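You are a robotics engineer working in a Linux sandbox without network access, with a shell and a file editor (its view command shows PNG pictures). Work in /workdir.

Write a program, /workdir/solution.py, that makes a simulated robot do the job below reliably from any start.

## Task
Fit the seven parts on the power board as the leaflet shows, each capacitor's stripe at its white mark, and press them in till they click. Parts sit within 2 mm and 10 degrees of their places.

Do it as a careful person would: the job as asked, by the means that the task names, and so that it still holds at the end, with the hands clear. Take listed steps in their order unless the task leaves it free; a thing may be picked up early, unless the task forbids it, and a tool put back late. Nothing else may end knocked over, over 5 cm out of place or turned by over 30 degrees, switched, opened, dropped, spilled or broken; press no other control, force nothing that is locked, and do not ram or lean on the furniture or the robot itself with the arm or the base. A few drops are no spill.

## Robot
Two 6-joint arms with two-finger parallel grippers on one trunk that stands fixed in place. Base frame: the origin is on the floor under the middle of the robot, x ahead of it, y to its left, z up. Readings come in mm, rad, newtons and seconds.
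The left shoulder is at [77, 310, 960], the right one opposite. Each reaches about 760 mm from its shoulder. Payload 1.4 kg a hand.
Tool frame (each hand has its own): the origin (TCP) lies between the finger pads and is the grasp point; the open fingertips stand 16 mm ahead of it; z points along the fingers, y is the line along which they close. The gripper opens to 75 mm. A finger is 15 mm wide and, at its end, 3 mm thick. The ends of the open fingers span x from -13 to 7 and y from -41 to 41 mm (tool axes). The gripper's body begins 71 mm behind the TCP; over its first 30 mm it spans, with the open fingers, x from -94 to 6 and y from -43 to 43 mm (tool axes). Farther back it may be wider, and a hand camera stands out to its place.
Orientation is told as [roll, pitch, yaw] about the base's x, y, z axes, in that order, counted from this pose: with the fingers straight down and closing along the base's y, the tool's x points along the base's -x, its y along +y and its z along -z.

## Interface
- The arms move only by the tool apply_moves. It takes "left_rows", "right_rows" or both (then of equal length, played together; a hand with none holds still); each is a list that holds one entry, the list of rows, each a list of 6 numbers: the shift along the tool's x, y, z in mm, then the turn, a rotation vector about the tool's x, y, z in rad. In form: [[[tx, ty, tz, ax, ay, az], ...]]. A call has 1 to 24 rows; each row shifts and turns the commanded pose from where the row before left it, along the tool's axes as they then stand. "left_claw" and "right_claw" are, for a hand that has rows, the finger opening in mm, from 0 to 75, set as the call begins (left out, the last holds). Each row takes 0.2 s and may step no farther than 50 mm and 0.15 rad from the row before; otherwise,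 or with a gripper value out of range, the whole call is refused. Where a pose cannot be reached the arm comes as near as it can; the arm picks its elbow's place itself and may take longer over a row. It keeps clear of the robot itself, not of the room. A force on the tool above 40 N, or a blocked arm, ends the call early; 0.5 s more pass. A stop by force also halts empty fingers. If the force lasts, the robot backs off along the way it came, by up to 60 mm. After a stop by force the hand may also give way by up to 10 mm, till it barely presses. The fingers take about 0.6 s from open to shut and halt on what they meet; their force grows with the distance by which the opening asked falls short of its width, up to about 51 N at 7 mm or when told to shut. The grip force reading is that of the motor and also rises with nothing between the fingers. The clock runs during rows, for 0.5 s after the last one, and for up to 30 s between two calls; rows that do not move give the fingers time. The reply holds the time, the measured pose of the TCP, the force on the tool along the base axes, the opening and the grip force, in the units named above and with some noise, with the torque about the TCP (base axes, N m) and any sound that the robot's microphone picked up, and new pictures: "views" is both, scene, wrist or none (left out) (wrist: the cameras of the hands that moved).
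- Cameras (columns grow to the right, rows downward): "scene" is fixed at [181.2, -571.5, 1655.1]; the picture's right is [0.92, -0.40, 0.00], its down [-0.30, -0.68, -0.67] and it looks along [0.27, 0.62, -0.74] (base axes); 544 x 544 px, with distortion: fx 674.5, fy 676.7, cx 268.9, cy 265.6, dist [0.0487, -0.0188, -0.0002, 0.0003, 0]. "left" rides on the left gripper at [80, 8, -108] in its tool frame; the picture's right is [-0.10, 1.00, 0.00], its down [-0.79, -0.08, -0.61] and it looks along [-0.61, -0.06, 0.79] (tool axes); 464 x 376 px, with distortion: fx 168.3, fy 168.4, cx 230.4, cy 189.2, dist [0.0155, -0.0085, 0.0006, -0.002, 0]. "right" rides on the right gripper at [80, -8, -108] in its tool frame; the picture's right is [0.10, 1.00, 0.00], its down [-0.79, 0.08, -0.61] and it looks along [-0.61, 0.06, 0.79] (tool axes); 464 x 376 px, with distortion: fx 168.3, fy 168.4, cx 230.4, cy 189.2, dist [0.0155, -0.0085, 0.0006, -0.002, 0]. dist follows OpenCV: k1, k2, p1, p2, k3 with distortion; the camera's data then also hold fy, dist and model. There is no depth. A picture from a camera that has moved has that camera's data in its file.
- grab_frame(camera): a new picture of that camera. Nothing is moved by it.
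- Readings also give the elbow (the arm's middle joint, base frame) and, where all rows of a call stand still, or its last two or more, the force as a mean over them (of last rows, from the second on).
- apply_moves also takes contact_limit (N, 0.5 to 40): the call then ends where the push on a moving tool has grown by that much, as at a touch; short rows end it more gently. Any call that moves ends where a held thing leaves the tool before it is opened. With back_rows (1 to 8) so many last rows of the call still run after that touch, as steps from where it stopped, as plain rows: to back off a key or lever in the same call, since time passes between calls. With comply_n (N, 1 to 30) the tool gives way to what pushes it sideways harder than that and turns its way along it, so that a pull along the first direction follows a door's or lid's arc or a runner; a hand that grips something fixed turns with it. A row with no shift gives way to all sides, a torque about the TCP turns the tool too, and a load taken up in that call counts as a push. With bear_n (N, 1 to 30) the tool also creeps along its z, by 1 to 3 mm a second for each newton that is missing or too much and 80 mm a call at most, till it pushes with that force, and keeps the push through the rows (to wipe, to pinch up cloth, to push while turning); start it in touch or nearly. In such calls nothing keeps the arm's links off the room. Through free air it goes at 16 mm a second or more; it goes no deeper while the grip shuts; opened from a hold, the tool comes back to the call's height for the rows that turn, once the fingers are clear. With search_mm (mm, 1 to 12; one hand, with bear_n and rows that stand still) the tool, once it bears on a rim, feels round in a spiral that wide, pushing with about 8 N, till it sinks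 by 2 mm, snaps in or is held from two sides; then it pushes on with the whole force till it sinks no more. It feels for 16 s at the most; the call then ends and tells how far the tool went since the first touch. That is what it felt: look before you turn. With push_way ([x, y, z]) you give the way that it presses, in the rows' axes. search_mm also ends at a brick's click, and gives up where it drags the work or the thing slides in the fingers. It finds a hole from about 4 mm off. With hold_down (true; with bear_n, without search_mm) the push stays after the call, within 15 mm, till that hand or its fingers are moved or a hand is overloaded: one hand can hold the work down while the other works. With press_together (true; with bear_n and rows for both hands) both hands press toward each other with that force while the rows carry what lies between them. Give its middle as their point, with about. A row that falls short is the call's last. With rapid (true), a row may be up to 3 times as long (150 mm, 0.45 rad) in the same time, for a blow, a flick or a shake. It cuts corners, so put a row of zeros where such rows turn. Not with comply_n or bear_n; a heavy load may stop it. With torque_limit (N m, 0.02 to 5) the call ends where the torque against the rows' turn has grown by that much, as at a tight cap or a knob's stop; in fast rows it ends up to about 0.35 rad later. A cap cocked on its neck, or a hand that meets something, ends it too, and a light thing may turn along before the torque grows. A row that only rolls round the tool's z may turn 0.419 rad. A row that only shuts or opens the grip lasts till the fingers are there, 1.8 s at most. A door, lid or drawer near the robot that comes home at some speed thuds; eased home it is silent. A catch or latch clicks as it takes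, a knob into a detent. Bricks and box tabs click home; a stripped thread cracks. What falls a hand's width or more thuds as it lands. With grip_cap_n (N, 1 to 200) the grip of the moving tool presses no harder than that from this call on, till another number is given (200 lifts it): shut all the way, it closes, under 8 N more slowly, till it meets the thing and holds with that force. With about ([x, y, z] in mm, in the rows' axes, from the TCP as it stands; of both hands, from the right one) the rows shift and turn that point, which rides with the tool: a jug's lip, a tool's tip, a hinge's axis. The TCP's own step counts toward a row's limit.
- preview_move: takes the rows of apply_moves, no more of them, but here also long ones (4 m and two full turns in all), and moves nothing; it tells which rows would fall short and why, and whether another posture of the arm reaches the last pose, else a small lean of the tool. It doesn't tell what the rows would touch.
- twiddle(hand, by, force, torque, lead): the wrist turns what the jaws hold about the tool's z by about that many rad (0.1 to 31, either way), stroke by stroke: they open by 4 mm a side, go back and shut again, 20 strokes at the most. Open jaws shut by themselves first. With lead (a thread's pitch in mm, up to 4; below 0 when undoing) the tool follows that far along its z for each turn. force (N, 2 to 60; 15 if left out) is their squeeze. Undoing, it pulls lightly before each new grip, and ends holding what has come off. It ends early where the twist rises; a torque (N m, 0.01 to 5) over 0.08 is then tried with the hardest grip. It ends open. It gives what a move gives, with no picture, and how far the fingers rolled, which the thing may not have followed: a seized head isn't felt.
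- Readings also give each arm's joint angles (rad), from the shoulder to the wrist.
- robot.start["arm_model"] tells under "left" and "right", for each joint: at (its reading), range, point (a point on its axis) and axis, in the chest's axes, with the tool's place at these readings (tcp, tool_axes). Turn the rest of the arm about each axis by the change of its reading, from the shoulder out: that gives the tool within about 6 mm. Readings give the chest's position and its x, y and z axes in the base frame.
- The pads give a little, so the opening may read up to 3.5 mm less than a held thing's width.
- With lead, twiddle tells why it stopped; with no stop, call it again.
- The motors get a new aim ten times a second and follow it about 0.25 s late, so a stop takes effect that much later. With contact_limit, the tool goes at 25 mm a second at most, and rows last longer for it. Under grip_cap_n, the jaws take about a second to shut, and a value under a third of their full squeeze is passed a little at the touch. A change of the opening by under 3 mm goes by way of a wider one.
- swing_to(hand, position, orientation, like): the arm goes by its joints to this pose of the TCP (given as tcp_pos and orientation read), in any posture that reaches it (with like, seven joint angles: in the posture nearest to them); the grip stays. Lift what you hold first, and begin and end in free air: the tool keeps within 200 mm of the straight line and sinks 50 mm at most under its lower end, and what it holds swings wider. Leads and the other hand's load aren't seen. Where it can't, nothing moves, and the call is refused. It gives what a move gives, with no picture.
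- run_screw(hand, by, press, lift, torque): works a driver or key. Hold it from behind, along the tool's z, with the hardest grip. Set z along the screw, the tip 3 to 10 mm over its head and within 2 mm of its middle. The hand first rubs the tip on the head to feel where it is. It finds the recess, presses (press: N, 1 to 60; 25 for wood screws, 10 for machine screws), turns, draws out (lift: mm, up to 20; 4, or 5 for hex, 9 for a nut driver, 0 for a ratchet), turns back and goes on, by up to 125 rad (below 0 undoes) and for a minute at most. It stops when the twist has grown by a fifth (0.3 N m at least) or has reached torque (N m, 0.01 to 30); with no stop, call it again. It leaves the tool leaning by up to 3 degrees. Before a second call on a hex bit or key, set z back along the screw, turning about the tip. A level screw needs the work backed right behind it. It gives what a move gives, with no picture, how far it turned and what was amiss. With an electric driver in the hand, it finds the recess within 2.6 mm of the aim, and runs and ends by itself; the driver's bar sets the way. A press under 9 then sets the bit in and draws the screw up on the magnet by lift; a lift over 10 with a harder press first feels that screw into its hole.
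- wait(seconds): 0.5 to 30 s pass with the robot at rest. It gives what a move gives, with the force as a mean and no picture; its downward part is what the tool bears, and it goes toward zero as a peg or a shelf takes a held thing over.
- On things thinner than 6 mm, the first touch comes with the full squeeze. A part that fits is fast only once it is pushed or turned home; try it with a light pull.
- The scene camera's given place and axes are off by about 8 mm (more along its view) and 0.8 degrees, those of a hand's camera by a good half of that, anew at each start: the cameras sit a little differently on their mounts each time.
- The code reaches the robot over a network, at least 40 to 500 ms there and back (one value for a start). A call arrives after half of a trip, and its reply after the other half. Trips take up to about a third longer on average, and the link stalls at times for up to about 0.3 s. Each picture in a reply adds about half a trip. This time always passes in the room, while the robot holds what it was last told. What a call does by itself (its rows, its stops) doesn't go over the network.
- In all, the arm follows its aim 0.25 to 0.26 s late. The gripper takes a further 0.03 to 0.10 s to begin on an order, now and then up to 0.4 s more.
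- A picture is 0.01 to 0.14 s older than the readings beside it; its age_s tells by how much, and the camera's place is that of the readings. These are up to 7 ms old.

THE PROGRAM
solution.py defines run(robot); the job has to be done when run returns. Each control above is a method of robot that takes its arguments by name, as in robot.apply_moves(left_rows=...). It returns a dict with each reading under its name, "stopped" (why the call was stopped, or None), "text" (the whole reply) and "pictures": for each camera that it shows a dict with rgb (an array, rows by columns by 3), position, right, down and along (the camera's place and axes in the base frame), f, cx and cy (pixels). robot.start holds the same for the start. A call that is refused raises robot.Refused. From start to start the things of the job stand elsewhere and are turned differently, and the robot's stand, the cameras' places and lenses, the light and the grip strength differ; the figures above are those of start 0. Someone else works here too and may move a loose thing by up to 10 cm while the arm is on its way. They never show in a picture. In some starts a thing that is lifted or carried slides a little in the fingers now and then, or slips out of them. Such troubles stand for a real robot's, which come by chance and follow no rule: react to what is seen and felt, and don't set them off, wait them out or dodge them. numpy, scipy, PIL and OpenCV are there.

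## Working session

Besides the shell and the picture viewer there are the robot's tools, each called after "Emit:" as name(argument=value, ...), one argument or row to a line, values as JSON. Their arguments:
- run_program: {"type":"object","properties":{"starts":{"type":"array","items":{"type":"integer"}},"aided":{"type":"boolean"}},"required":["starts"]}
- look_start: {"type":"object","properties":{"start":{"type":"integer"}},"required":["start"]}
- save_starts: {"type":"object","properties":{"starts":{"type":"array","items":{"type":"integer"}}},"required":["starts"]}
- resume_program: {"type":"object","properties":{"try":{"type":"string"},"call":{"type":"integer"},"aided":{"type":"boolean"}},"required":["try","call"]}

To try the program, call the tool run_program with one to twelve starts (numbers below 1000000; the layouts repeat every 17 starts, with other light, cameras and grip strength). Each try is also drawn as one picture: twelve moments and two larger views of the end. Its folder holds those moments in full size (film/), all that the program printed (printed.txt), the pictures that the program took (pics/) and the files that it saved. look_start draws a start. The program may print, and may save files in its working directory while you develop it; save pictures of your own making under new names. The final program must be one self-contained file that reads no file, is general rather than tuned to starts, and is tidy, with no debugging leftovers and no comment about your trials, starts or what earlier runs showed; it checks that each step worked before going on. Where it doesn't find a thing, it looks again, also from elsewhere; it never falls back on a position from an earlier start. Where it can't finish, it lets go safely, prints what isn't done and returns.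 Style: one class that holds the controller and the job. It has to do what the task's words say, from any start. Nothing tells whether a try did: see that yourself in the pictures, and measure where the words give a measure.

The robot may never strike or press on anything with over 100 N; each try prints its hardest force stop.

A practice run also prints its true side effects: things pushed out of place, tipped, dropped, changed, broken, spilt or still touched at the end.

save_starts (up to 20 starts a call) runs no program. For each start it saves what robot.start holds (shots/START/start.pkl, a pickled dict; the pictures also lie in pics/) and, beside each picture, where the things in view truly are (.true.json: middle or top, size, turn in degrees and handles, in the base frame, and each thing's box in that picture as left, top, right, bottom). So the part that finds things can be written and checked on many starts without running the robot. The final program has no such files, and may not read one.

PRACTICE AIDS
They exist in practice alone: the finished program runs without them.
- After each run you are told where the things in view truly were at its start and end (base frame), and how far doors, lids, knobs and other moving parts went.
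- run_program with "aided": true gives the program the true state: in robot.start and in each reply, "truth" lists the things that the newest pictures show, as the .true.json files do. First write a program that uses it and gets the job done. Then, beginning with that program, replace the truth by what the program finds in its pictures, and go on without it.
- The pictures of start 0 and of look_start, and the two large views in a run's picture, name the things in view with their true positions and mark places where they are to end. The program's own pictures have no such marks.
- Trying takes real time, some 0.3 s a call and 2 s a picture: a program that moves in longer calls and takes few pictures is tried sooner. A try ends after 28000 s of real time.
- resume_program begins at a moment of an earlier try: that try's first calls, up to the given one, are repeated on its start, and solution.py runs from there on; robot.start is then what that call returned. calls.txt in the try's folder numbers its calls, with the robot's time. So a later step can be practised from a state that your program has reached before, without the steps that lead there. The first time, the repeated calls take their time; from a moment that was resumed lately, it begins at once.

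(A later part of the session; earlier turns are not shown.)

```bash
cd /workdir; cat src/30_parts.py src/40_fit.py
```

```text
# ---------------------------------------------------------------- the parts

# Each material's usual colour, and how much its brightness and its hue vary from face to face.
MATERIALS = dict(black=((0.16, 0.16, 0.18), 0.10, 0.02), blue=((0.16, 0.25, 0.55), 0.12, 0.08),
                 white=((0.75, 0.75, 0.75), 0.18, 0.03), metal=((0.58, 0.59, 0.61), 0.22, 0.03),
                 yellow=((0.68, 0.56, 0.10), 0.16, 0.12), red=((0.6, 0.15, 0.1), 0.12, 0.08),
                 copper=((0.42, 0.22, 0.08), 0.13, 0.07), green=((0.18, 0.36, 0.17), 0.12, 0.07),
                 pink=((0.68, 0.48, 0.55), 0.2, 0.08))
OPPONENT = np.array([[1 / 3, 1 / 3, 1 / 3], [0.5, 0, -0.5], [-0.25, 0.5, -0.25]], np.float32)
PIN_LENGTH = 5.0
FACES, STRIPE = 16, 14


def slab(material, x, y, z):
    low, high = np.array([x, y, z], float).T
    return Record(material=material, axis=None, middle=(low + high) / 2, half=(high - low) / 2)


def rod(material, axis, middle, radius, length, stripe=0.0):
    half = np.full(3, float(radius))
    half[axis] = length / 2
    return Record(material=material, axis=axis, middle=np.array(middle, float), half=half, stripe=stripe)


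def resting_ways(points, middle):
    """The directions in a part that can point up while it lies on a level face."""
    faces = ConvexHull(points - middle).equations
    feet = -faces[:, :3] * faces[:, 3:]
    steady = (feet @ faces[:, :3].T + faces[:, 3]).max(1) < 0.15
    ways = [UP]
    for face in sorted(faces[steady], key=lambda face: -face[3]):
        if all(angle_between(-face[:3], way) > 25 * DEG for way in ways):
            ways.append(-face[:3])
    return np.array(ways)


def make_kind(name, solids, pins, bodies, half_turn=False):
    """A part in its own frame: the origin is the middle of its seat and the axes are the board's.

    solids are what is seen of it, bodies the simpler shapes that bound it."""
    solids = solids + [rod("metal", 2, (x, y, -2.2), 0.55, 4.4) for x, y in pins]
    tips = np.array([(x, y, -PIN_LENGTH) for x, y in pins])
    points = [tips]
    for body in bodies:
        surface = box_points(body.half, 5.5)
        if body.axis is not None:
            across = [k for k in range(3) if k != body.axis]
            surface[:, across] /= np.maximum(norm(surface[:, across], axis=1) / body.half[across[0]], 1)[:, None]
        points.append(surface + body.middle)
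    points = np.vstack(points)
    low, high = points[len(tips):].min(0), points[len(tips):].max(0)
    middle = (low + high) / 2
    materials = ["white" if face >= STRIPE else solid.material for solid in solids for face in range(FACES)]
    shades = [MATERIALS[material] for material in materials]
    return Record(name=name, solids=solids, tips=tips, bodies=bodies, points=points, half_turn=half_turn,
                  middle=middle, half=(high - low) / 2, height=high[2], radius=norm(points - middle, axis=1).max(),
                  round=len(bodies) == 1 and bodies[0].axis is not None, rests=resting_ways(points, middle),
                  materials=np.array([list(MATERIALS).index(material) for material in materials]),
                  colours=np.array([colour for colour, _, _ in shades]) @ OPPONENT.T,
                  spreads=np.array([(light, hue, hue * 0.6) for _, light, hue in shades]))


def capacitor(name, material, radius, height, pitch):
    can = rod(material, 2, (0, 0, height / 2), radius, height, stripe=36 * DEG)
    return make_kind(name, [can, rod("metal", 2, (0, 0, height - 0.4), 0.76 * radius, 1.0)],
                     [(0, -pitch / 2), (0, pitch / 2)], [can])


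def barrel_jack():
    body, nose = slab("black", (-11, 8), (-6.5, 6.5), (0, 11)), rod("metal", 0, (9.4, 0, 6), 4.2, 3.2)
    solids = [body, nose, rod("black", 0, (10.6, 0, 6), 3.0, 1.0), slab("metal", (-8.6, -6.4), (-6.7, 6.7), (3, 11.2)),
              slab("white", (0.5, 4.5), (0.8, 2.4), (10, 11.1))]
    return make_kind("barrel jack", solids, [(-7.4, 0), (2.6, 0), (-2.4, -4.5)], [body, nose])


def ring_choke():
    base = slab("black", (-11, 11), (-7, 7), (0, 3))
    solids = [base]
    for angle in np.arange(14) * 360 / 14:
        wound = abs(math.sin(angle * DEG)) > 0.3
        x, z = 6.8 * math.sin(angle * DEG), 13.3 + 6.8 * math.cos(angle * DEG)
        solids.append(rod("copper" if wound else "green", 1, (x, 0, z), 3.7 if wound else 2.9, 9 if wound else 7))
    return make_kind("ring choke", solids, [(-7.5, 0), (7.5, 0)], [base, rod("copper", 1, (0, 0, 13.3), 10.5, 10)],
                     half_turn=True)


def transformer():
    base, core = slab("black", (-13, 13), (-13, 13), (0, 3)), slab("black", (-14.8, 14.8), (-6.5, 6.5), (3.5, 24.8))
    winding = slab("yellow", (-10, 10), (-12, 12), (3.5, 20.5))
    solids = [base, core, winding, slab("yellow", (-15, 15), (-5, 5), (4, 25)), rod("red", 2, (0, -9.5, 20.6), 1.8, 0.8)]
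    return make_kind("transformer", solids, [(-4, 10), (4, 10), (-9, -10), (9, -10)], [base, core, winding])


def heat_sink():
    chip = slab("black", (-5, 5), (-7.5, -2.7), (0, 13.5))
    solids = [slab("metal", (-12, 12), (-2.7, 0.3), (0, 27)), chip, slab("metal", (-5, 5), (-4, -2.7), (13.5, 20.5)),
              rod("black", 1, (0, -4.8, 17.3), 2.6, 1.8)]
    solids += [slab("metal", (x - 0.7, x + 0.7), (0.3, 7.5), (0, 27)) for x in np.linspace(-11.3, 11.3, 6)]
    return make_kind("heat sink", solids, [(-9, -1.2), (9, -1.2), (0, -5.7)],
                     [slab("metal", (-12, 12), (-2.7, 7.5), (0, 27)), chip])


JACK, CHOKE, TRANSFORMER, HEAT_SINK = barrel_jack(), ring_choke(), transformer(), heat_sink()
SMALL_CAP = capacitor("small capacitor", "blue", 6.5, 21, 5)
LARGE_CAP = capacitor("large capacitor", "black", 11, 31, 10)
# The leaflet's steps: what goes where on the board.
LEAFLET = [(JACK, (52.4, -28)), (CHOKE, (-43, -26)), (SMALL_CAP, (44, 29)), (SMALL_CAP, (44, 2)),
           (TRANSFORMER, (0, 20)), (HEAT_SINK, (3, -26.3)), (LARGE_CAP, (-44, 20))]


def part_distance(kind, points):
    """Distance of points, given in the part's frame, from its body."""
    nearest = np.inf
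    for body in kind.bodies:
        local, half = points - body.middle, body.half
        if body.axis is not None:
            across = [k for k in range(3) if k != body.axis]
            local = np.stack([norm(local[..., across], axis=-1), local[..., body.axis]], -1)
            half = half[[across[0], body.axis]]
        nearest = np.minimum(nearest, box_distance(local, half))
    return nearest


def fixture(frame, half):
    return Record(pose=frame, back=inv(frame), half=np.array(half, float))


# ---------------------------------------------------------------- drawing a part and fitting it to pictures

NOISE = np.array([0.06, 0.035, 0.025], np.float32)
PICTURE_BLUR = 0.85
EVIDENCE = 0.15
SCAN_STEP = 1.4


def ray_ways(rays, camera):
    r = camera[..., None, None, :3, :3].astype(np.float32)
    return [rays[..., 0] * r[..., k, 0] + rays[..., 1] * r[..., k, 1] + r[..., k, 2] for k in range(3)]


def cast(solids, rays, camera):
    """Depth and face number where each ray meets the solids; camera, or a stack of them, is given in their frame."""
    way = ray_ways(rays, camera)
    per = [1 / np.where(abs(w) < 1e-6, np.float32(1e-6), w) for w in way]
    span = [abs(p) for p in per]
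    depth, label = np.full(way[0].shape, np.inf, np.float32), np.full(way[0].shape, -1, np.int16)
    for number, solid in enumerate(solids):
        offset = np.moveaxis(np.float32(solid.middle - camera[..., None, None, :3, 3]), -1, 0)
        half = solid.half.tolist()
        axes = range(3) if solid.axis is None else [solid.axis]
        enter = [offset[k] * per[k] - half[k] * span[k] for k in axes]
        leave = [near + 2 * half[k] * span[k] for near, k in zip(enter, axes)]
        if solid.axis is not None:
            i, j = (k for k in range(3) if k != solid.axis)
            square = way[i] * way[i] + way[j] * way[j] + 1e-9
            aside = way[i] * offset[j] - way[j] * offset[i]
            inside = half[i] ** 2 * square - aside * aside
            middle, chord = (way[i] * offset[i] + way[j] * offset[j]) / square, np.sqrt(abs(inside)) / square
            chord = np.copysign(chord, inside)
            enter.append(middle - chord)
            leave.append(middle + chord)
        near = functools.reduce(np.maximum, enter)
        hit = (near < functools.reduce(np.minimum, leave)) & (near < depth) & (near > 0)
        face = (near == enter[1])[hit].astype(np.int16)
        if solid.axis is None:
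            face[(near == enter[2])[hit]] = 2
        elif half[i] > 4:
            face += face * (3 * np.clip(aside[hit] / np.sqrt(square[hit]) / half[i] + 1, 0, 1.99)).astype(np.int16)
            if solid.stripe:
                x, y, z = ((near * way[k] - offset[k])[hit] for k in range(3))
                striped = (y * math.tan(solid.stripe) < -abs(x)) & (z > 0.01 - half[2])
                face[striped] = STRIPE + (face[striped] > 0)
        depth[hit], label[hit] = near[hit], face + number * FACES
    return depth, label


def finger_depth(rays, camera, opening, grow):
    """Depth at which rays meet the fingers, grown by a margin; camera is given in the tool's frame."""
    way, depth = np.stack(ray_ways(rays, camera)), np.full(rays.shape[:2], np.inf, np.float32)
    for side, (thick, slope, front) in itertools.product((1, -1), ((4.9, 0.16, TIP_Z), (2.5, 0.42, -5))):
        planes = np.array([(1, 0, 0, FLAT_X), (0, 0, 1, front), (0, 0, -1, 100), (-0.72, 0, 0.69, 14.6),
                           (0, -side, 0, -opening / 2), (0, side, slope, opening / 2 + thick)])
        planes[:, 3] += grow * np.array([1, 1, 1, 1, 0.3, 1])
        rate = np.tensordot(planes[:, :3].astype(np.float32), way, 1)
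        reach = np.float32(planes[:, 3] - planes[:, :3] @ camera[:3, 3])[:, None, None] / (rate + 1e-9)
        near, far = np.where(rate < 0, reach, 0).max(0), np.where(rate < 0, np.inf, reach).min(0)
        depth = np.where(near < far, np.minimum(depth, near), depth)
    return depth


def spread_over(image, known, sigma=1.5):
    """Fills in an image from its known pixels."""
    total = weight = 0
    known = known.astype(np.float32)
    for scale, share in ((1, 1), (2.5, 1e-2), (8, 1e-4)):
        total = total + share * blur(image * known[..., None], sigma * scale)
        weight = weight + share * blur(known, sigma * scale)
    return (total + 1e-9 * image) / (weight[..., None] + 1e-9)


def ray_grid(half, f, factor=1):
    steps = ((np.arange((2 * half + 1) * factor) + 0.5) / factor - 0.5 - half) / f
    return np.dstack(np.meshgrid(steps, steps)).astype(np.float32)


def make_shot(view, camera, centre, radius, step):
    """What a camera at the same place would show that looks straight at a ball, with pixels of at least step mm."""
    local = (centre - camera[:3, 3]) @ camera[:3, :3]
    turned = pose(turn_between(UP, local))
    grain = norm(local) / view.lens.f * max(local[2] / norm(local), 0.4) ** 1.5
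    step = max(step, 0.9 * grain)
    half, f = math.ceil(radius / step) + 2, norm(local) / step
    rays = ray_grid(half, f)
    pixels = project(view.lens, inv(turned), np.dstack([rays, np.ones(rays.shape[:2])])).reshape(rays.shape)
    smooth = 0.5 * math.sqrt(max((step / grain) ** 2 - 1, 0.1))
    rgb = cv2.remap(blur(balanced(view), smooth), pixels.astype(np.float32), None, cv2.INTER_CUBIC)
    return Record(view=view, camera=camera @ turned, turned=turned, f=f, half=half, step=step, rays=rays,
                  fine=ray_grid(half, f, 2), rgb=rgb, image=rgb @ OPPONENT.T, ground=None, weight=min(step / grain, 1.5),
                  blur=math.hypot(PICTURE_BLUR, smooth) * grain / step, slip=0.7,
                  cover=np.full(rays.shape[:2], np.inf, np.float32), usable=in_picture(view.lens, pixels, 1))


def ground_of(shot, known):
    """What a shot would show without the things in it, given the pixels that show bare ground."""
    filled = np.where(known[..., None], shot.image, spread_over(shot.image, known))
    return cv2.medianBlur(filled.astype(np.float32), 5)


def misfit(difference, spread=NOISE):
    return np.log1p(((difference / spread) ** 2).sum(-1) / 6)


def scan(kind, turns, shots, centre, offsets):
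    """Rates a part in each of the turns with its middle at centre plus each of the offsets. More is better."""
    frames = np.array([pose(rotation, centre - rotation @ kind.middle) for rotation in turns])
    used, total = np.unique(kind.materials), 0
    for shot in shots:
        gains = []
        for colour, light, hue in (list(MATERIALS.values())[number] for number in used):
            spread = np.hypot(NOISE, (light, hue, 0.6 * hue))
            gains.append(misfit(shot.image - shot.ground) - misfit(shot.image - OPPONENT @ colour, spread) - 0.15)
        gains = np.clip(gains, -1, 1).astype(np.float32) * (shot.usable & (shot.cover > shot.f * shot.step + kind.radius))
        size = min(math.ceil(kind.radius / shot.step), shot.half)
        label = cast(kind.solids, ray_grid(size, shot.f), inv(frames) @ shot.camera)[1]
        drawn = np.where(label < 0, -1, kind.materials[label])[:, None] == used[:, None, None]
        local = (centre + offsets - shot.camera[:3, 3]) @ shot.camera[:3, :3]
        moves = np.rint(local[..., :2] / local[..., 2:] * shot.f).astype(int)
        reach = abs(moves).max()
        rim = reach + size - shot.half
        gains = np.pad(gains, ((0, 0), (rim, rim), (rim, rim))) if rim >= 0 else gains[:, -rim:rim, -rim:rim]
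        windows = np.lib.stride_tricks.sliding_window_view(gains, drawn.shape[1:]).reshape((2 * reach + 1) ** 2, -1)
        scores = drawn.reshape(len(frames), -1).astype(np.float32) @ windows.T
        cells = (moves[..., 1] + reach) * (2 * reach + 1) + moves[..., 0] + reach
        total = total + shot.step ** 2 * np.take_along_axis(scores, np.broadcast_to(cells, (len(frames), cells.shape[-1])), 1)
    return total / len(shots)


def compare(kind, frame, shot, soften=0.0, slopes=True):
    """Draws a part into a shot with the colours that fit best. Gives the cost and its normal equations."""
    depth, label = cast(kind.solids, shot.fine, inv(frame) @ shot.camera)
    size = len(shot.rays)
    result = Record(cost=0.0, normal=np.zeros((6, 6)), pull=np.zeros(6), area=0, miss=1.0)
    present = np.bincount(label.ravel() + 1, minlength=1) > 0
    present[0] = True
    faces = np.flatnonzero(present[1:])
    if not len(faces):
        return result
    pixel = (np.arange(2 * size)[:, None] // 2 * size + np.arange(2 * size) // 2) * (len(faces) + 1)
    shares = np.bincount((pixel + np.cumsum(present)[label + 1] - 1).ravel(), minlength=size * size * (len(faces) + 1))
    shares = blur(shares.reshape(size, size, -1).astype(np.float32) / 4, math.hypot(shot.blur, soften))
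    behind, shares = shares[..., :1], shares[..., 1:]
    depth = np.minimum(np.minimum(depth[::2, ::2], depth[1::2, 1::2]), np.minimum(depth[::2, 1::2], depth[1::2, ::2]))
    hidden = (shot.cover < depth) | (shot.cover < np.inf) & (behind[..., 0] > 0.1)
    usable = blur((shot.usable & ~hidden).astype(np.float32), 0.5 + soften) > 0.85
    ground = shot.ground
    if ground is None:
        known = (behind[..., 0] > 0.98) & usable
        ground = np.where(known[..., None], shot.image, spread_over(shot.image, known))
    image, ground = (blur(a, soften) if soften else a for a in (shot.image, ground))
    near = usable & (behind[..., 0] < 0.99)
    if near.sum() < 10:
        return result
    share, wanted = shares[near], (image - behind * ground)[near]
    usual, stiff = kind.colours[faces], 6 * (NOISE / kind.spreads[faces]) ** 2
    weight = np.ones(len(share), np.float32)
    for _ in range(2):
        gram, target = share.T @ (share * weight[:, None]), (share * weight[:, None]).T @ wanted
        systems = gram + stiff.T[:, :, None] * np.eye(len(faces))
        colours = np.linalg.solve(systems, (target + stiff * usual).T[..., None])[..., 0].T.astype(np.float32)
        miss = (wanted - share @ colours) / NOISE
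        weight = 1 / (1 + (miss ** 2).sum(1) / 6)
    odd_colours = (stiff * ((colours - usual) / NOISE) ** 2).sum()
    result.cost = shot.weight * (6 * (-np.log(weight) - misfit((image - ground)[near])).sum() + odd_colours)
    result.area, result.miss = near.sum(), float(-np.log(weight).mean())
    result.drawn = (shares @ colours + behind * ground, usable)  #DBG
    if slopes:
        gy, gx = ((a - b * ground)[near] * (shot.f / NOISE)
                  for a, b in zip(np.gradient(shares @ colours, axis=(0, 1)), np.gradient(1 - behind, axis=(0, 1))))
        solid = depth < np.inf
        z = (blur(np.where(solid, depth, 0), 1.0 + soften) / (blur(solid.astype(np.float32), 1.0 + soften) + 1e-12))[near]
        z = np.maximum(z, 20)[:, None]
        x, y = shot.rays[near].T[..., None]
        push = np.stack([gx / z, gy / z, -(gx * x + gy * y) / z], -1) @ shot.camera[:3, :3].T
        lever = carry(shot.camera, np.c_[x * z, y * z, z]) - carry(frame, kind.middle)
        slope = -np.concatenate([push, np.cross(lever[:, None], push)], -1)
        for k in range(3):
            weighted = slope[:, k] * weight[:, None]
            shared = share.T @ weighted
            result.normal += shot.weight * (slope[:, k].T @ weighted - shared.T @ np.linalg.solve(systems[k], shared))
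            result.pull += shot.weight * weighted.T @ miss[:, k]
    return result


def nudged(kind, frame, step):
    """A part's pose after a small shift and a turn about its middle, both along the world's axes."""
    middle = carry(frame, kind.middle)
    return pose(None, middle + step[:3]) @ pose(turn(step[3:])) @ pose(None, -middle) @ frame


def apart(kind, frame, other):
    """The step that takes a part from the pose other to the pose frame."""
    return np.r_[carry(frame, kind.middle) - carry(other, kind.middle), turn_of(frame[:3, :3] @ other[:3, :3].T)]


def trusting(*spreads):
    return np.diag(1 / np.square(spreads))


def refine(kind, frame, shots, prior, softens):
    """Fits a part's pose to shots, each of which may be off by its slip.

    prior tells, for a pose, the step by which it is off from what is expected and the information on that."""
    slips = np.zeros((len(shots), 3))
    stiff = np.repeat([1 / shot.slip ** 2 for shot in shots], 3)
    for soften in softens:
        off, trust = prior(frame)
        normal, pull = np.diag(np.r_[[0.03] * 3, [6.0] * 3, stiff]), np.r_[-trust @ off, -stiff * slips.ravel()]
        normal[:6, :6] += trust
        for number, shot in enumerate(shots):
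            fit = compare(kind, pose(None, slips[number]) @ frame, shot, soften)
            spread = np.c_[np.eye(6), np.kron(np.eye(len(shots))[number], np.eye(6, 3))]
            normal += EVIDENCE / (1 + soften ** 2) * spread.T @ fit.normal @ spread
            pull += EVIDENCE / (1 + soften ** 2) * spread.T @ fit.pull
        step = np.linalg.solve(normal, pull)
        step *= 1.25 / max(1, norm(step[:3]) / 3, norm(step[3:6]) / 0.25)
        frame, slips = nudged(kind, frame, step[:6]), slips + step[6:].reshape(-1, 3)
    fits = [compare(kind, pose(None, slip) @ frame, shot, slopes=False) for slip, shot in zip(slips, shots)]
    (off, trust), area = prior(frame), sum(fit.area for fit in fits)
    return Record(kind=kind, pose=frame, slips=slips, spread=inv(normal)[:6, :6], area=area,
                  cost=EVIDENCE * sum(fit.cost for fit in fits) + off @ trust @ off + stiff @ slips.ravel() ** 2,
                  miss=sum(fit.miss * fit.area for fit in fits) / area if area else 9.0)


def resting(kind, frame):
    """The turn about a level axis by which a part is off from lying flat, and the heights it could lie at."""
    up = frame[2, :3]
    way = kind.rests[(kind.rests @ up).argmax()]
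    if kind.round and abs(way[2]) < 0.5:
        way = unit(up * (1, 1, 0))
    above = ((kind.middle - kind.points) @ way).max()
    heights = [TABLE_Z + above, BLOCK_Z + above] + [BLOCK_Z + kind.middle[2]] * bool(way[2] > 0.99)
    return turn_of(turn_between(UP, frame[:3, :3] @ way)), np.array(heights)


def lying_prior(kind, tilt, drop):
    """Expects a part to lie flat on the table or on a block, but gives way where it plainly doesn't."""
    def prior(frame):
        lean, heights = resting(kind, frame)
        gaps = carry(frame, kind.middle)[2] - heights
        off = np.r_[0, 0, gaps[abs(gaps).argmin()], lean]
        lean_spread, drop_spread = math.hypot(tilt, norm(lean) / 4), math.hypot(drop, off[2] / 3)
        return off, trusting(1e3, 1e3, drop_spread, lean_spread, lean_spread, 1e3)
    return prior


def distinct(fits, count):
    """The best of the fits that differ from each other."""
    kept = []
    for fit in sorted(fits, key=lambda fit: fit.cost):
        if len(kept) < count and not any(alike(fit, other) for other in kept):
            kept.append(fit)
    return kept


def alike(fit, other, angle=27 * DEG):
    if fit.kind is not other.kind:
        return False
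    steps = [apart(fit.kind, fit.pose @ pose(rot_z(spin)), other.pose) for spin in (0, math.pi)[:1 + fit.kind.half_turn]]
    return any(norm(step[:3]) < 7 and norm(step[3:]) < angle for step in steps)


def lying_guesses(kind, shots, centre, reach, count):
    """The likeliest ways in which a part of this kind lies near centre."""
    ways = list(kind.rests)
    if kind.round:
        ways = [UP, -UP] + [rot_z(spin * DEG) @ (1, 0, 0) for spin in range(0, 360, 60)]
    turns = np.array([rot_z(yaw * DEG) @ turn_between(way, UP) for way in ways for yaw in range(0, 360, 20)])
    steps = np.arange(-reach, reach + 0.1, SCAN_STEP)
    level = np.array([(x, y, 0) for x in steps for y in steps if math.hypot(x, y) <= reach])
    heights = np.repeat([resting(kind, pose(rotation))[1][[0, 1, -1]] for rotation in turns[::18]], 18, 0)
    heights[:, 2] = np.where(heights[:, 2] == heights[:, 1], heights[:, :2].mean(1), heights[:, 2])
    offsets = (level + (heights - centre[2])[..., None, None] * UP).reshape(len(turns), -1, 3)
    scores = scan(kind, turns, shots, centre, offsets)
    return distinct([Record(kind=kind, cost=-row.max(), pose=pose(rotation, centre + moves[row.argmax()] - rotation @ kind.middle))
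                     for rotation, moves, row in zip(turns, offsets, scores) if row.max() > 0.6 * scores.max()], count)
```

```bash
cd /workdir; cat src/45_map.py src/50_rig.py src/60_plan.py
```

```text
# ---------------------------------------------------------------- maps of the table

HOLDER, BLOCKS = ("holder", "tabs"), ("first block", "second block")
MAP_STEP = 2.0
MAP_X, MAP_Y = np.arange(170, 860, MAP_STEP), np.arange(-520, 520, MAP_STEP)


def ramp(values, low, high):
    return np.clip((values - low) / (high - low), 0, 1)


def white_of(rgb, usual):
    """The pixel values that white would have, judged by the pink of the blocks; usual if they aren't in view."""
    small = cv2.resize(rgb, None, fx=0.5, fy=0.5, interpolation=cv2.INTER_AREA)
    r, g, b = np.log(small + 4.0).transpose(2, 0, 1)
    pink = ((r + b) / 2 - g > 0.12) & (abs(r - b - 0.15) < 0.5) & (g > 4.1)
    pixels = small[cv2.erode(pink.astype(np.uint8), np.ones((3, 3))) > 0].astype(float)
    if len(pixels) < 40:
        return usual
    return np.median(pixels[pixels[:, 1] >= np.median(pixels[:, 1])], 0) / MATERIALS["pink"][0]


def hues(rgb):
    """Brightness, green over red and blue over green of each pixel of a balanced picture."""
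    r, g, b = np.log(np.maximum(rgb, 0) + 0.02).transpose(2, 0, 1)
    return rgb.mean(2), g - r, b - g


def teal_share(rgb):
    light, green, blue = hues(rgb)
    return (ramp(green, 0.1, 0.2) * ramp(blue, -0.2, -0.1) * ramp(blue - 0.15 * green, 0.34, 0.24)
            * ramp(light, 0.05, 0.1))


def pink_share(rgb):
    light, green, blue = hues(rgb)
    return ramp(green, -0.12, -0.2) * ramp(blue, -0.08, 0.0) * ramp(blue, 0.45, 0.35) * ramp(light, 0.12, 0.2)


def bare_share(rgb):
    return np.maximum(teal_share(rgb), pink_share(rgb))


def board_share(rgb):
    _, green, blue = hues(rgb)
    return ramp(green, 0.05, 0.15) * ramp(blue, -0.1, -0.2)


def paper_share(rgb):
    light, green, blue = hues(rgb)
    return ramp(light, 0.36, 0.48) * ramp(abs(green), 0.2, 0.12) * ramp(abs(blue), 0.25, 0.15)


def mean_seen(maps):
    return (np.nansum(maps, 0) / np.maximum(np.isfinite(maps).sum(0), 1)).astype(np.float32)


def best_box(evidence, length, width, yaws, rims=(10, 10, 10)):
    """The rectangle of a map that holds the most evidence against that on its rims (front, back, ends).

    Gives its contrast and its pose, whose y runs along its length."""
    def mean_over(image, along, across, offset=0.0):
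        size = round(along / MAP_STEP / 2) * 2 + 1, round(across / MAP_STEP / 2) * 2 + 1
        total = cv2.boxFilter(image, -1, size[::-1], normalize=False, borderType=cv2.BORDER_CONSTANT)
        return np.roll(total, -round(offset / MAP_STEP), 1), size[0] * size[1]

    front, back, ends = rims
    middle, best = np.array([len(MAP_X) - 1, len(MAP_Y) - 1]) / 2, (-1.0, None)
    for yaw in yaws:
        spin = rot_z(yaw)[:2, :2]
        warp = np.c_[spin, middle - spin @ (middle + (100, 0))]
        turned = cv2.warpAffine(evidence, warp, (len(MAP_X) + 200, len(MAP_Y)), flags=cv2.INTER_LINEAR | cv2.WARP_INVERSE_MAP)
        inner, cells = mean_over(turned, length, width)
        outer, more = mean_over(turned, length + 2 * ends, width + front + back, (back - front) / 2)
        score = inner / cells - (outer - inner) / (more - cells)
        row, column = np.unravel_index(score.argmax(), score.shape)
        if score.max() > best[0]:
            x, y = warp @ (column, row, 1) * MAP_STEP + (MAP_X[0], MAP_Y[0])
            best = (score.max(), pose(rot_z(yaw), (x, y, TABLE_Z)))
    return best


def map_points(height=TABLE_Z):
    x, y = np.meshgrid(MAP_X, MAP_Y)
    return np.dstack([x, y, np.full(x.shape, height)])


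class BoardFitter:
    """The arms' controller and the job."""

    def __init__(self, robot):
        self.robot = robot
        self.reply = robot.start
        self.lens = {name: make_lens(picture) for name, picture in robot.start["pictures"].items()}
        self.command = {hand: self.read_pose(hand) for hand in SIDE}
        self.mount = {hand: inv(self.command[hand]) @ camera_pose(robot.start["pictures"][hand]) for hand in SIDE}
        self.joints = {hand: self.read_joints(hand) for hand in SIDE}
        self.slack = {hand: np.zeros(6) for hand in SIDE}
        self.unknowns = {hand: USUAL.copy() for hand in SIDE}
        self.claw = {hand: 75.0 for hand in SIDE}
        self.board = None
        self.sightings = []
        self.heard = ""
        self.prepare_job()

    # ------------------------------------------------------------ readings

    def read_pose(self, hand):
        rotation = Rotation.from_euler("xyz", self.reply[hand + "_orientation"]).as_matrix()
        return pose(rotation @ DOWN, self.reply[hand + "_tcp_pos"])

    def read_joints(self, hand):
        q, side = np.delete(self.reply[hand + "_joint angles"], 2), SIDE[hand]
        q = np.array([-side * q[0], q[1], q[2], q[3], side * (q[4] - math.pi / 2), side * q[5]])
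        finer = inverse(hand, self.read_pose(hand), -0.05)
        return finer if finer is not None and abs(finer - q).max() < 0.01 else q

    def force(self, hand):
        return np.array(self.reply[hand + "_ft_force"])

    def opening(self, hand):
        return self.reply[hand + "_grip_width"]

    def tool(self, hand):
        """Where the tool truly is."""
        return true_pose(hand, self.unknowns[hand], self.joints[hand], self.slack[hand])

    def joints_for(self, hand, target, margin=0.02):
        """The motor angles that truly bring the tool to target; None if it is out of reach."""
        q = inverse(hand, inv(base_error(hand, self.unknowns[hand])) @ target, -0.06)
        if q is None:
            return None
        q = q - joint_error(hand, self.unknowns[hand], q, self.slack[hand])
        return q if (q >= LOWEST + margin).all() and (q <= HIGHEST - margin).all() else None

    def absorb(self, reply, ways=()):
        """Takes in a reply, and follows the play in the joints along the ways that they were told to go."""
        self.reply = reply
        self.heard += " ".join(row for row in reply["text"].lower().split("\n") if "click" in row)
        for hand in SIDE:
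            motor, passed = self.joints[hand], []
            for q in dict(ways).get(hand, [])[:-1]:
                motor = np.clip(motor, q - DEAD_BAND, q + DEAD_BAND)
                passed.append(motor)
            for q in passed + [self.read_joints(hand)]:
                self.slack[hand] = np.clip(self.slack[hand] + (q - self.joints[hand]) / PLAY, -1, 1)
                self.joints[hand] = q

    # ------------------------------------------------------------ motion

    def drive(self, ways, rest=1, claws=(), views=None, **options):
        """Sends the hands through lists of commanded joint angles. Tells whether they went all the way."""
        self.claw.update(claws)
        length = max(len(way) for way in ways.values()) + rest
        frames = {}
        for hand, way in ways.items():
            frames[hand] = [self.command[hand]]
            for q in way:
                frames[hand] += line(frames[hand][-1], forward(hand, q), 49.0, 0.149)
            length = max(length, len(frames[hand]) - 1 + rest)
        for way in frames.values():
            way += [way[-1]] * (length + 1 - len(way))
        for first in range(0, length, 24):
            order, told = dict(options), {}
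            for hand, way in frames.items():
                part = way[first:first + 25]
                order[hand + "_rows"] = [[twist_of(inv(a) @ b).tolist() for a, b in zip(part, part[1:])]]
                order[hand + "_claw"] = float(self.claw[hand])
                told[hand] = [q for q in (inverse(hand, frame) for frame in part[1:]) if q is not None]
            if views and first + 24 >= length:
                order["views"] = views
            reply = self.robot.apply_moves(**order)
            self.absorb(reply, () if reply["stopped"] else told)
            for hand, way in frames.items():
                part = way[first:first + 25]
                self.command[hand] = self.stopped_at(hand, part) if reply["stopped"] else part[-1]
            if reply["stopped"]:
                return False
        return True

    def stopped_at(self, hand, frames):
        """The commanded pose after a stop: on the way of the rows, as far along as the tool got."""
        way = frames[:1] + [step for a, b in zip(frames, frames[1:]) for step in line(a, b, 0.5, 0.005)]
        reached = inv(self.read_pose(hand))
        return min(way, key=lambda frame: norm(twist_of(reached @ frame) * (1, 1, 1, 50, 50, 50)))

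    def against_friction(self, hand, way):
        """Commands for a way of motor angles: each joint is led by as much as its friction holds it back."""
        commands, last = [], self.joints[hand]
        for q in way:
            commands.append(np.clip(q + DEAD_BAND * np.clip((q - last) / 0.002, -1, 1), LOWEST, HIGHEST))
            last = q
        return commands

    def straight(self, hand, target, step=25.0):
        """Commands that take the tool straight to target; None if the way is out of reach."""
        way = [self.joints_for(hand, frame, 0.0) for frame in line(self.tool(hand), target, step, 0.1)]
        return None if any(q is None for q in way) else self.against_friction(hand, way)

    def set_claw(self, hand, width, rest=3, **options):
        self.drive({hand: []}, rest, {hand: width}, **options)

    # ------------------------------------------------------------ pictures and calibration

    def view(self, hand, picture):
        rgb = picture["rgb"]
        self.white[hand] = white_of(rgb, self.white[hand])
        return Record(hand=hand, rgb=rgb, lens=self.lens[hand], q=self.joints[hand], slack=self.slack[hand],
                      opening=self.opening(hand), on_board=None, hand_depth=None, white=self.white[hand])

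    def look(self, hand):
        picture = self.reply.get("pictures", {}).pop(hand, None)
        if picture is None:
            picture = self.robot.grab_frame(camera=hand)["pictures"][hand]
        return self.view(hand, picture)

    def eye(self, hand):
        """The camera's true pose on the tool."""
        return self.mount[hand] @ twist(self.unknowns[hand][24:])

    def camera(self, view):
        """The camera's pose as the calibrated arm tells it."""
        return true_pose(view.hand, self.unknowns[view.hand], view.q, view.slack) @ self.eye(view.hand)

    def sight_board(self, view, search=0, hidden=None):
        """Matches the board's print in a view and keeps the result for calibration."""
        red = view.rgb[:, :, 0].astype(np.float32) / 255
        dark = cv2.morphologyEx((view.rgb[:, :, 1] < 75).astype(np.uint8), cv2.MORPH_OPEN, np.ones((5, 5)))
        dark = cv2.dilate(dark, np.ones((7, 7))) > 0
        camera = inv(self.board) @ self.camera(view)
        if search:
            spans = np.arange(-(search // 15), search // 15 + 1)
            camera = search_print(view.lens, camera, red, search, spans * 3 * DEG, np.clip(spans[::2], -1, 1) * 10)
        found = align_print(view.lens, camera, red, dark if hidden is None else dark | hidden,
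                            (4, 2, 1.2, 0.7) if search else (2.5, 1.2, 0.7))
        self.log("sight", view.hand, found and (found[2], twist_of(inv(self.camera(view)) @ self.board @ found[0])))  #DBG
        if found is None or found[2] < 0.6:
            return False
        view.on_board = found[0]
        self.sightings.append(Record(hand=view.hand, q=view.q, slack=view.slack, on_board=found[0], spread=found[1]))
        self.calibrate()
        return True

    def calibrate(self):
        """Fits both arms' unknowns and the board's place to all sightings of the board and the fingers."""
        for _ in range(2):
            normal, pull = np.diag(np.r_[1e-4, 1e-4, 1.0, 1 / SPREAD ** 2, 1 / SPREAD ** 2]), np.zeros(63)
            slot = {"left": np.s_[3:33], "right": np.s_[33:]}
            for hand in SIDE:
                pull[slot[hand]] = (USUAL - self.unknowns[hand]) / SPREAD ** 2
                for information, mount in self.finger_marks[hand]:
                    normal[slot[hand], slot[hand]][24:, 24:] += information
                    pull[slot[hand]][24:] += information @ (mount - self.unknowns[hand][24:])
            for seen in self.sightings:
                hand, camera = seen.hand, self.camera(seen)
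                local = np.kron(np.eye(2), camera[:3, :3].T)

                def about(centre):
                    return local @ np.block([[np.eye(3), skew(centre - camera[:3, 3])], [np.zeros((3, 3)), np.eye(3)]])

                by_joint = local @ jacobian(hand, seen.q, camera[:3, 3])
                slopes = np.zeros((6, 63))
                slopes[:, :3] = -about(self.board[:3, 3])[:, (0, 1, 5)]
                slopes[:, slot[hand]] = np.c_[by_joint, by_joint * gravity_torque(hand, seen.q),
                                              by_joint * seen.slack, about(ROOT[hand]), np.eye(6)]
                noise = by_joint * (7e-4, 4e-4, 6e-4, 1e-3, 1e-3, 1e-3)
                weight = inv(seen.spread + noise @ noise.T + np.diag([0.02] * 3 + [1e-7] * 3))
                miss = twist_of(inv(camera) @ self.board @ seen.on_board)
                if len(self.sightings) > 8:
                    weight /= max(1.0, miss @ weight @ miss / 30)
                normal += slopes.T @ weight @ slopes
                pull += slopes.T @ weight @ miss
            step = np.linalg.solve(normal, pull)
            self.board = pose(rot_z(step[2]) @ self.board[:3, :3], self.board[:3, 3] + (step[0], step[1], 0))
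            for hand in SIDE:
                self.unknowns[hand] = self.unknowns[hand] + step[slot[hand]]

    # ------------------------------------------------------------ keeping clear

    def stance(self, hand, q=None, opening=None, load=None):
        """The room that an arm takes up, with the part that it holds (load: the part and its pose in the hand)."""
        q = self.joints[hand] if q is None else q
        opening = round(self.claw_width(hand) if opening is None else opening)
        tool = true_pose(hand, self.unknowns[hand], q, self.slack[hand])
        load = self.held[hand] if load is None else load
        balls, radii = arm_balls(hand, q)
        return Record(hand=hand, tool=tool, back=inv(tool), opening=opening, balls=balls, radii=radii,
                      points=carry(tool, hand_points(hand, opening)),
                      load=carry(tool @ load.grip, load.part.kind.points) if load else np.zeros((0, 3)))

    def claw_width(self, hand):
        return self.opening(hand) if self.held[hand] else self.claw[hand]

    def room_gap(self, stance, skip=(), with_load=True):
        """Distance of an arm from the table, the fixtures and the parts that lie about."""
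        points = np.vstack([stance.points, stance.load]) if with_load else stance.points
        radii = np.r_[np.zeros(len(points)), stance.radii]
        points = np.vstack([points, stance.balls])
        gap = (points[:, 2] - radii).min() - TABLE_Z
        for box in self.fixtures.values():
            gap = min(gap, (box_distance(carry(box.back, points), box.half) - radii).min())
        for part in self.parts:
            if part.pose is None or any(part is other for other in skip):
                continue
            if norm(part.pose[:3, 3] - stance.tool[:3, 3]) < 220:
                local = carry(stance.back @ part.pose, part.kind.points)
                gap = min(gap, hand_distance(local, stance.hand, stance.opening).min())
                if with_load and len(stance.load):
                    gap = min(gap, part_distance(part.kind, carry(inv(part.pose), stance.load)).min())
        return gap

    @staticmethod
    def arms_gap(a, b, with_load=True):
        """Distance between the two arms."""
        gap = (norm(a.balls[:, None] - b.balls, axis=2) - a.radii[:, None] - b.radii).min()
        for one, two in ((a, b), (b, a)):
            points = np.vstack([one.points, one.load]) if with_load else one.points
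            radii = np.r_[np.zeros(len(points)), one.radii]
            local = carry(two.back, np.vstack([points, one.balls]))
            near = norm(local - (-20, 0, -80), axis=1) < 260
            if near.any():
                gap = min(gap, (hand_distance(local[near], two.hand, two.opening) - radii[near]).min())
        return gap

    def gap(self, hand, q, other=None):
        stance = self.stance(hand, q)
        return min(self.room_gap(stance), self.arms_gap(stance, other or self.stance(OTHER[hand])))

    def route(self, hand, goal):
        """A way of motor angles to goal that keeps clear of everything; None if none is found."""
        other, start = self.stance(OTHER[hand]), self.joints[hand]
        ends = [(forward(hand, q)[:3, 3], min(self.gap(hand, q, other), 25.0) - 3) for q in (start, goal)]

        def clear(a, b):
            for q in joint_line(hand, a, b, 20.0, 0.12):
                place = forward(hand, q)[:3, 3]
                if self.gap(hand, q, other) < min([22.0] + [gap + 0.15 * norm(place - end) for end, gap in ends]):
                    return False
            return True

        def eased(q, height, back):
            frame = forward(hand, q)
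            return inverse(hand, shift(z=height) @ frame @ shift(z=-back))

        def ways():
            yield []
            for height, back in ((40, 20), (0, 70), (100, 30)):
                first, last = eased(start, height, back), eased(goal, height, back)
                for via in ([first], [last], [first, last], [first, self.rest_joints[hand], last]):
                    yield [q for q in via if q is not None]
            chance = np.random.default_rng(0)
            for _ in range(60):
                middle = start + (goal - start) * chance.uniform(0.2, 0.8) + chance.normal(0, 0.35, 6) - (0, 0.2, 0, 0, 0, 0)
                yield [np.clip(middle, LOWEST + 0.05, HIGHEST - 0.05)]

        for via in ways():
            stops = [start] + via + [goal]
            if all(clear(a, b) for a, b in zip(stops, stops[1:])):
                return [q for a, b in zip(stops, stops[1:]) for q in joint_line(hand, a, b, 36.0, 0.12)]
        return None

    def travel(self, hand, goal, rest=2, **options):
        """Takes an arm to the motor angles goal by a clear way."""
        way = self.route(hand, goal)
        if way is None:
            raise RuntimeError(f"no clear way for the {hand} arm")
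        if not self.drive({hand: self.against_friction(hand, way)}, rest, **options):
            raise RuntimeError(f"the {hand} arm was stopped on its way")

    def park(self, hand):
        if abs(self.joints[hand] - self.rest_joints[hand]).max() > 0.1:
            self.travel(hand, self.rest_joints[hand], 0)

    # ------------------------------------------------------------ choosing where to look from

    def sight_gap(self, start, end, stances, reach):
        """How near hands come to the line of sight, from the camera to within reach of its end."""
        length = norm(end - start)
        points = start + unit(end - start) * np.arange(30, max(length - reach, 31), 4)[:, None]
        return min(hand_distance(carry(s.back, points), s.hand, s.opening).min() for s in stances)

    def joints_to_see(self, hand, aim, margin=0.06):
        """Motor angles that bring the camera to the place of aim, with the tool along its axes."""
        return self.joints_for(hand, aim @ pose(None, -self.eye(hand)[:3, 3]), margin)

    def viewpoint(self, hand, target, cost, distances, elevations, reach=10.0, margin=15.0):
        """Motor angles for a free view of target. cost rates the camera's place; None if there is no view."""
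        other, options, best = self.stance(OTHER[hand]), [], (math.inf, None)
        for way in itertools.product(distances, elevations, range(-150, 151, 15)):
            place = aimed_camera(target, *way, 0, 0, 0)[:3, 3]
            rating = cost(place)
            if rating is not None and self.sight_gap(place, target, [other], reach) > 2:
                options.append((rating, place, way))
        turns = sorted((abs(high - 22) / 100 + abs(wide) / 150 + abs(spin) / 400, high, wide, spin)
                       for high, wide, spin in itertools.product((22, 34, 12), (0, -25, 25), (0, -45, 45, -90, 90)))
        for rating, place, way in sorted(options, key=lambda option: option[0]):
            for penalty, *angles in turns:
                if rating + penalty >= best[0]:
                    break
                aim = aimed_camera(target, *way, *angles)
                if (aim @ shift(-80, 0, 108 + TIP_Z))[2, 3] < TABLE_Z + margin:
                    continue
                q = self.joints_to_see(hand, aim)
                total = math.inf if q is None else rating + penalty + 0.08 * abs(q - self.joints[hand]).max()
                if total >= best[0]:
                    continue
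                stance = self.stance(hand, q)
                if (self.room_gap(stance) > margin and self.arms_gap(stance, other) > margin
                        and self.sight_gap(place, target, [stance], 0) > 6):
                    best = (total, q)
        return best[1]
```

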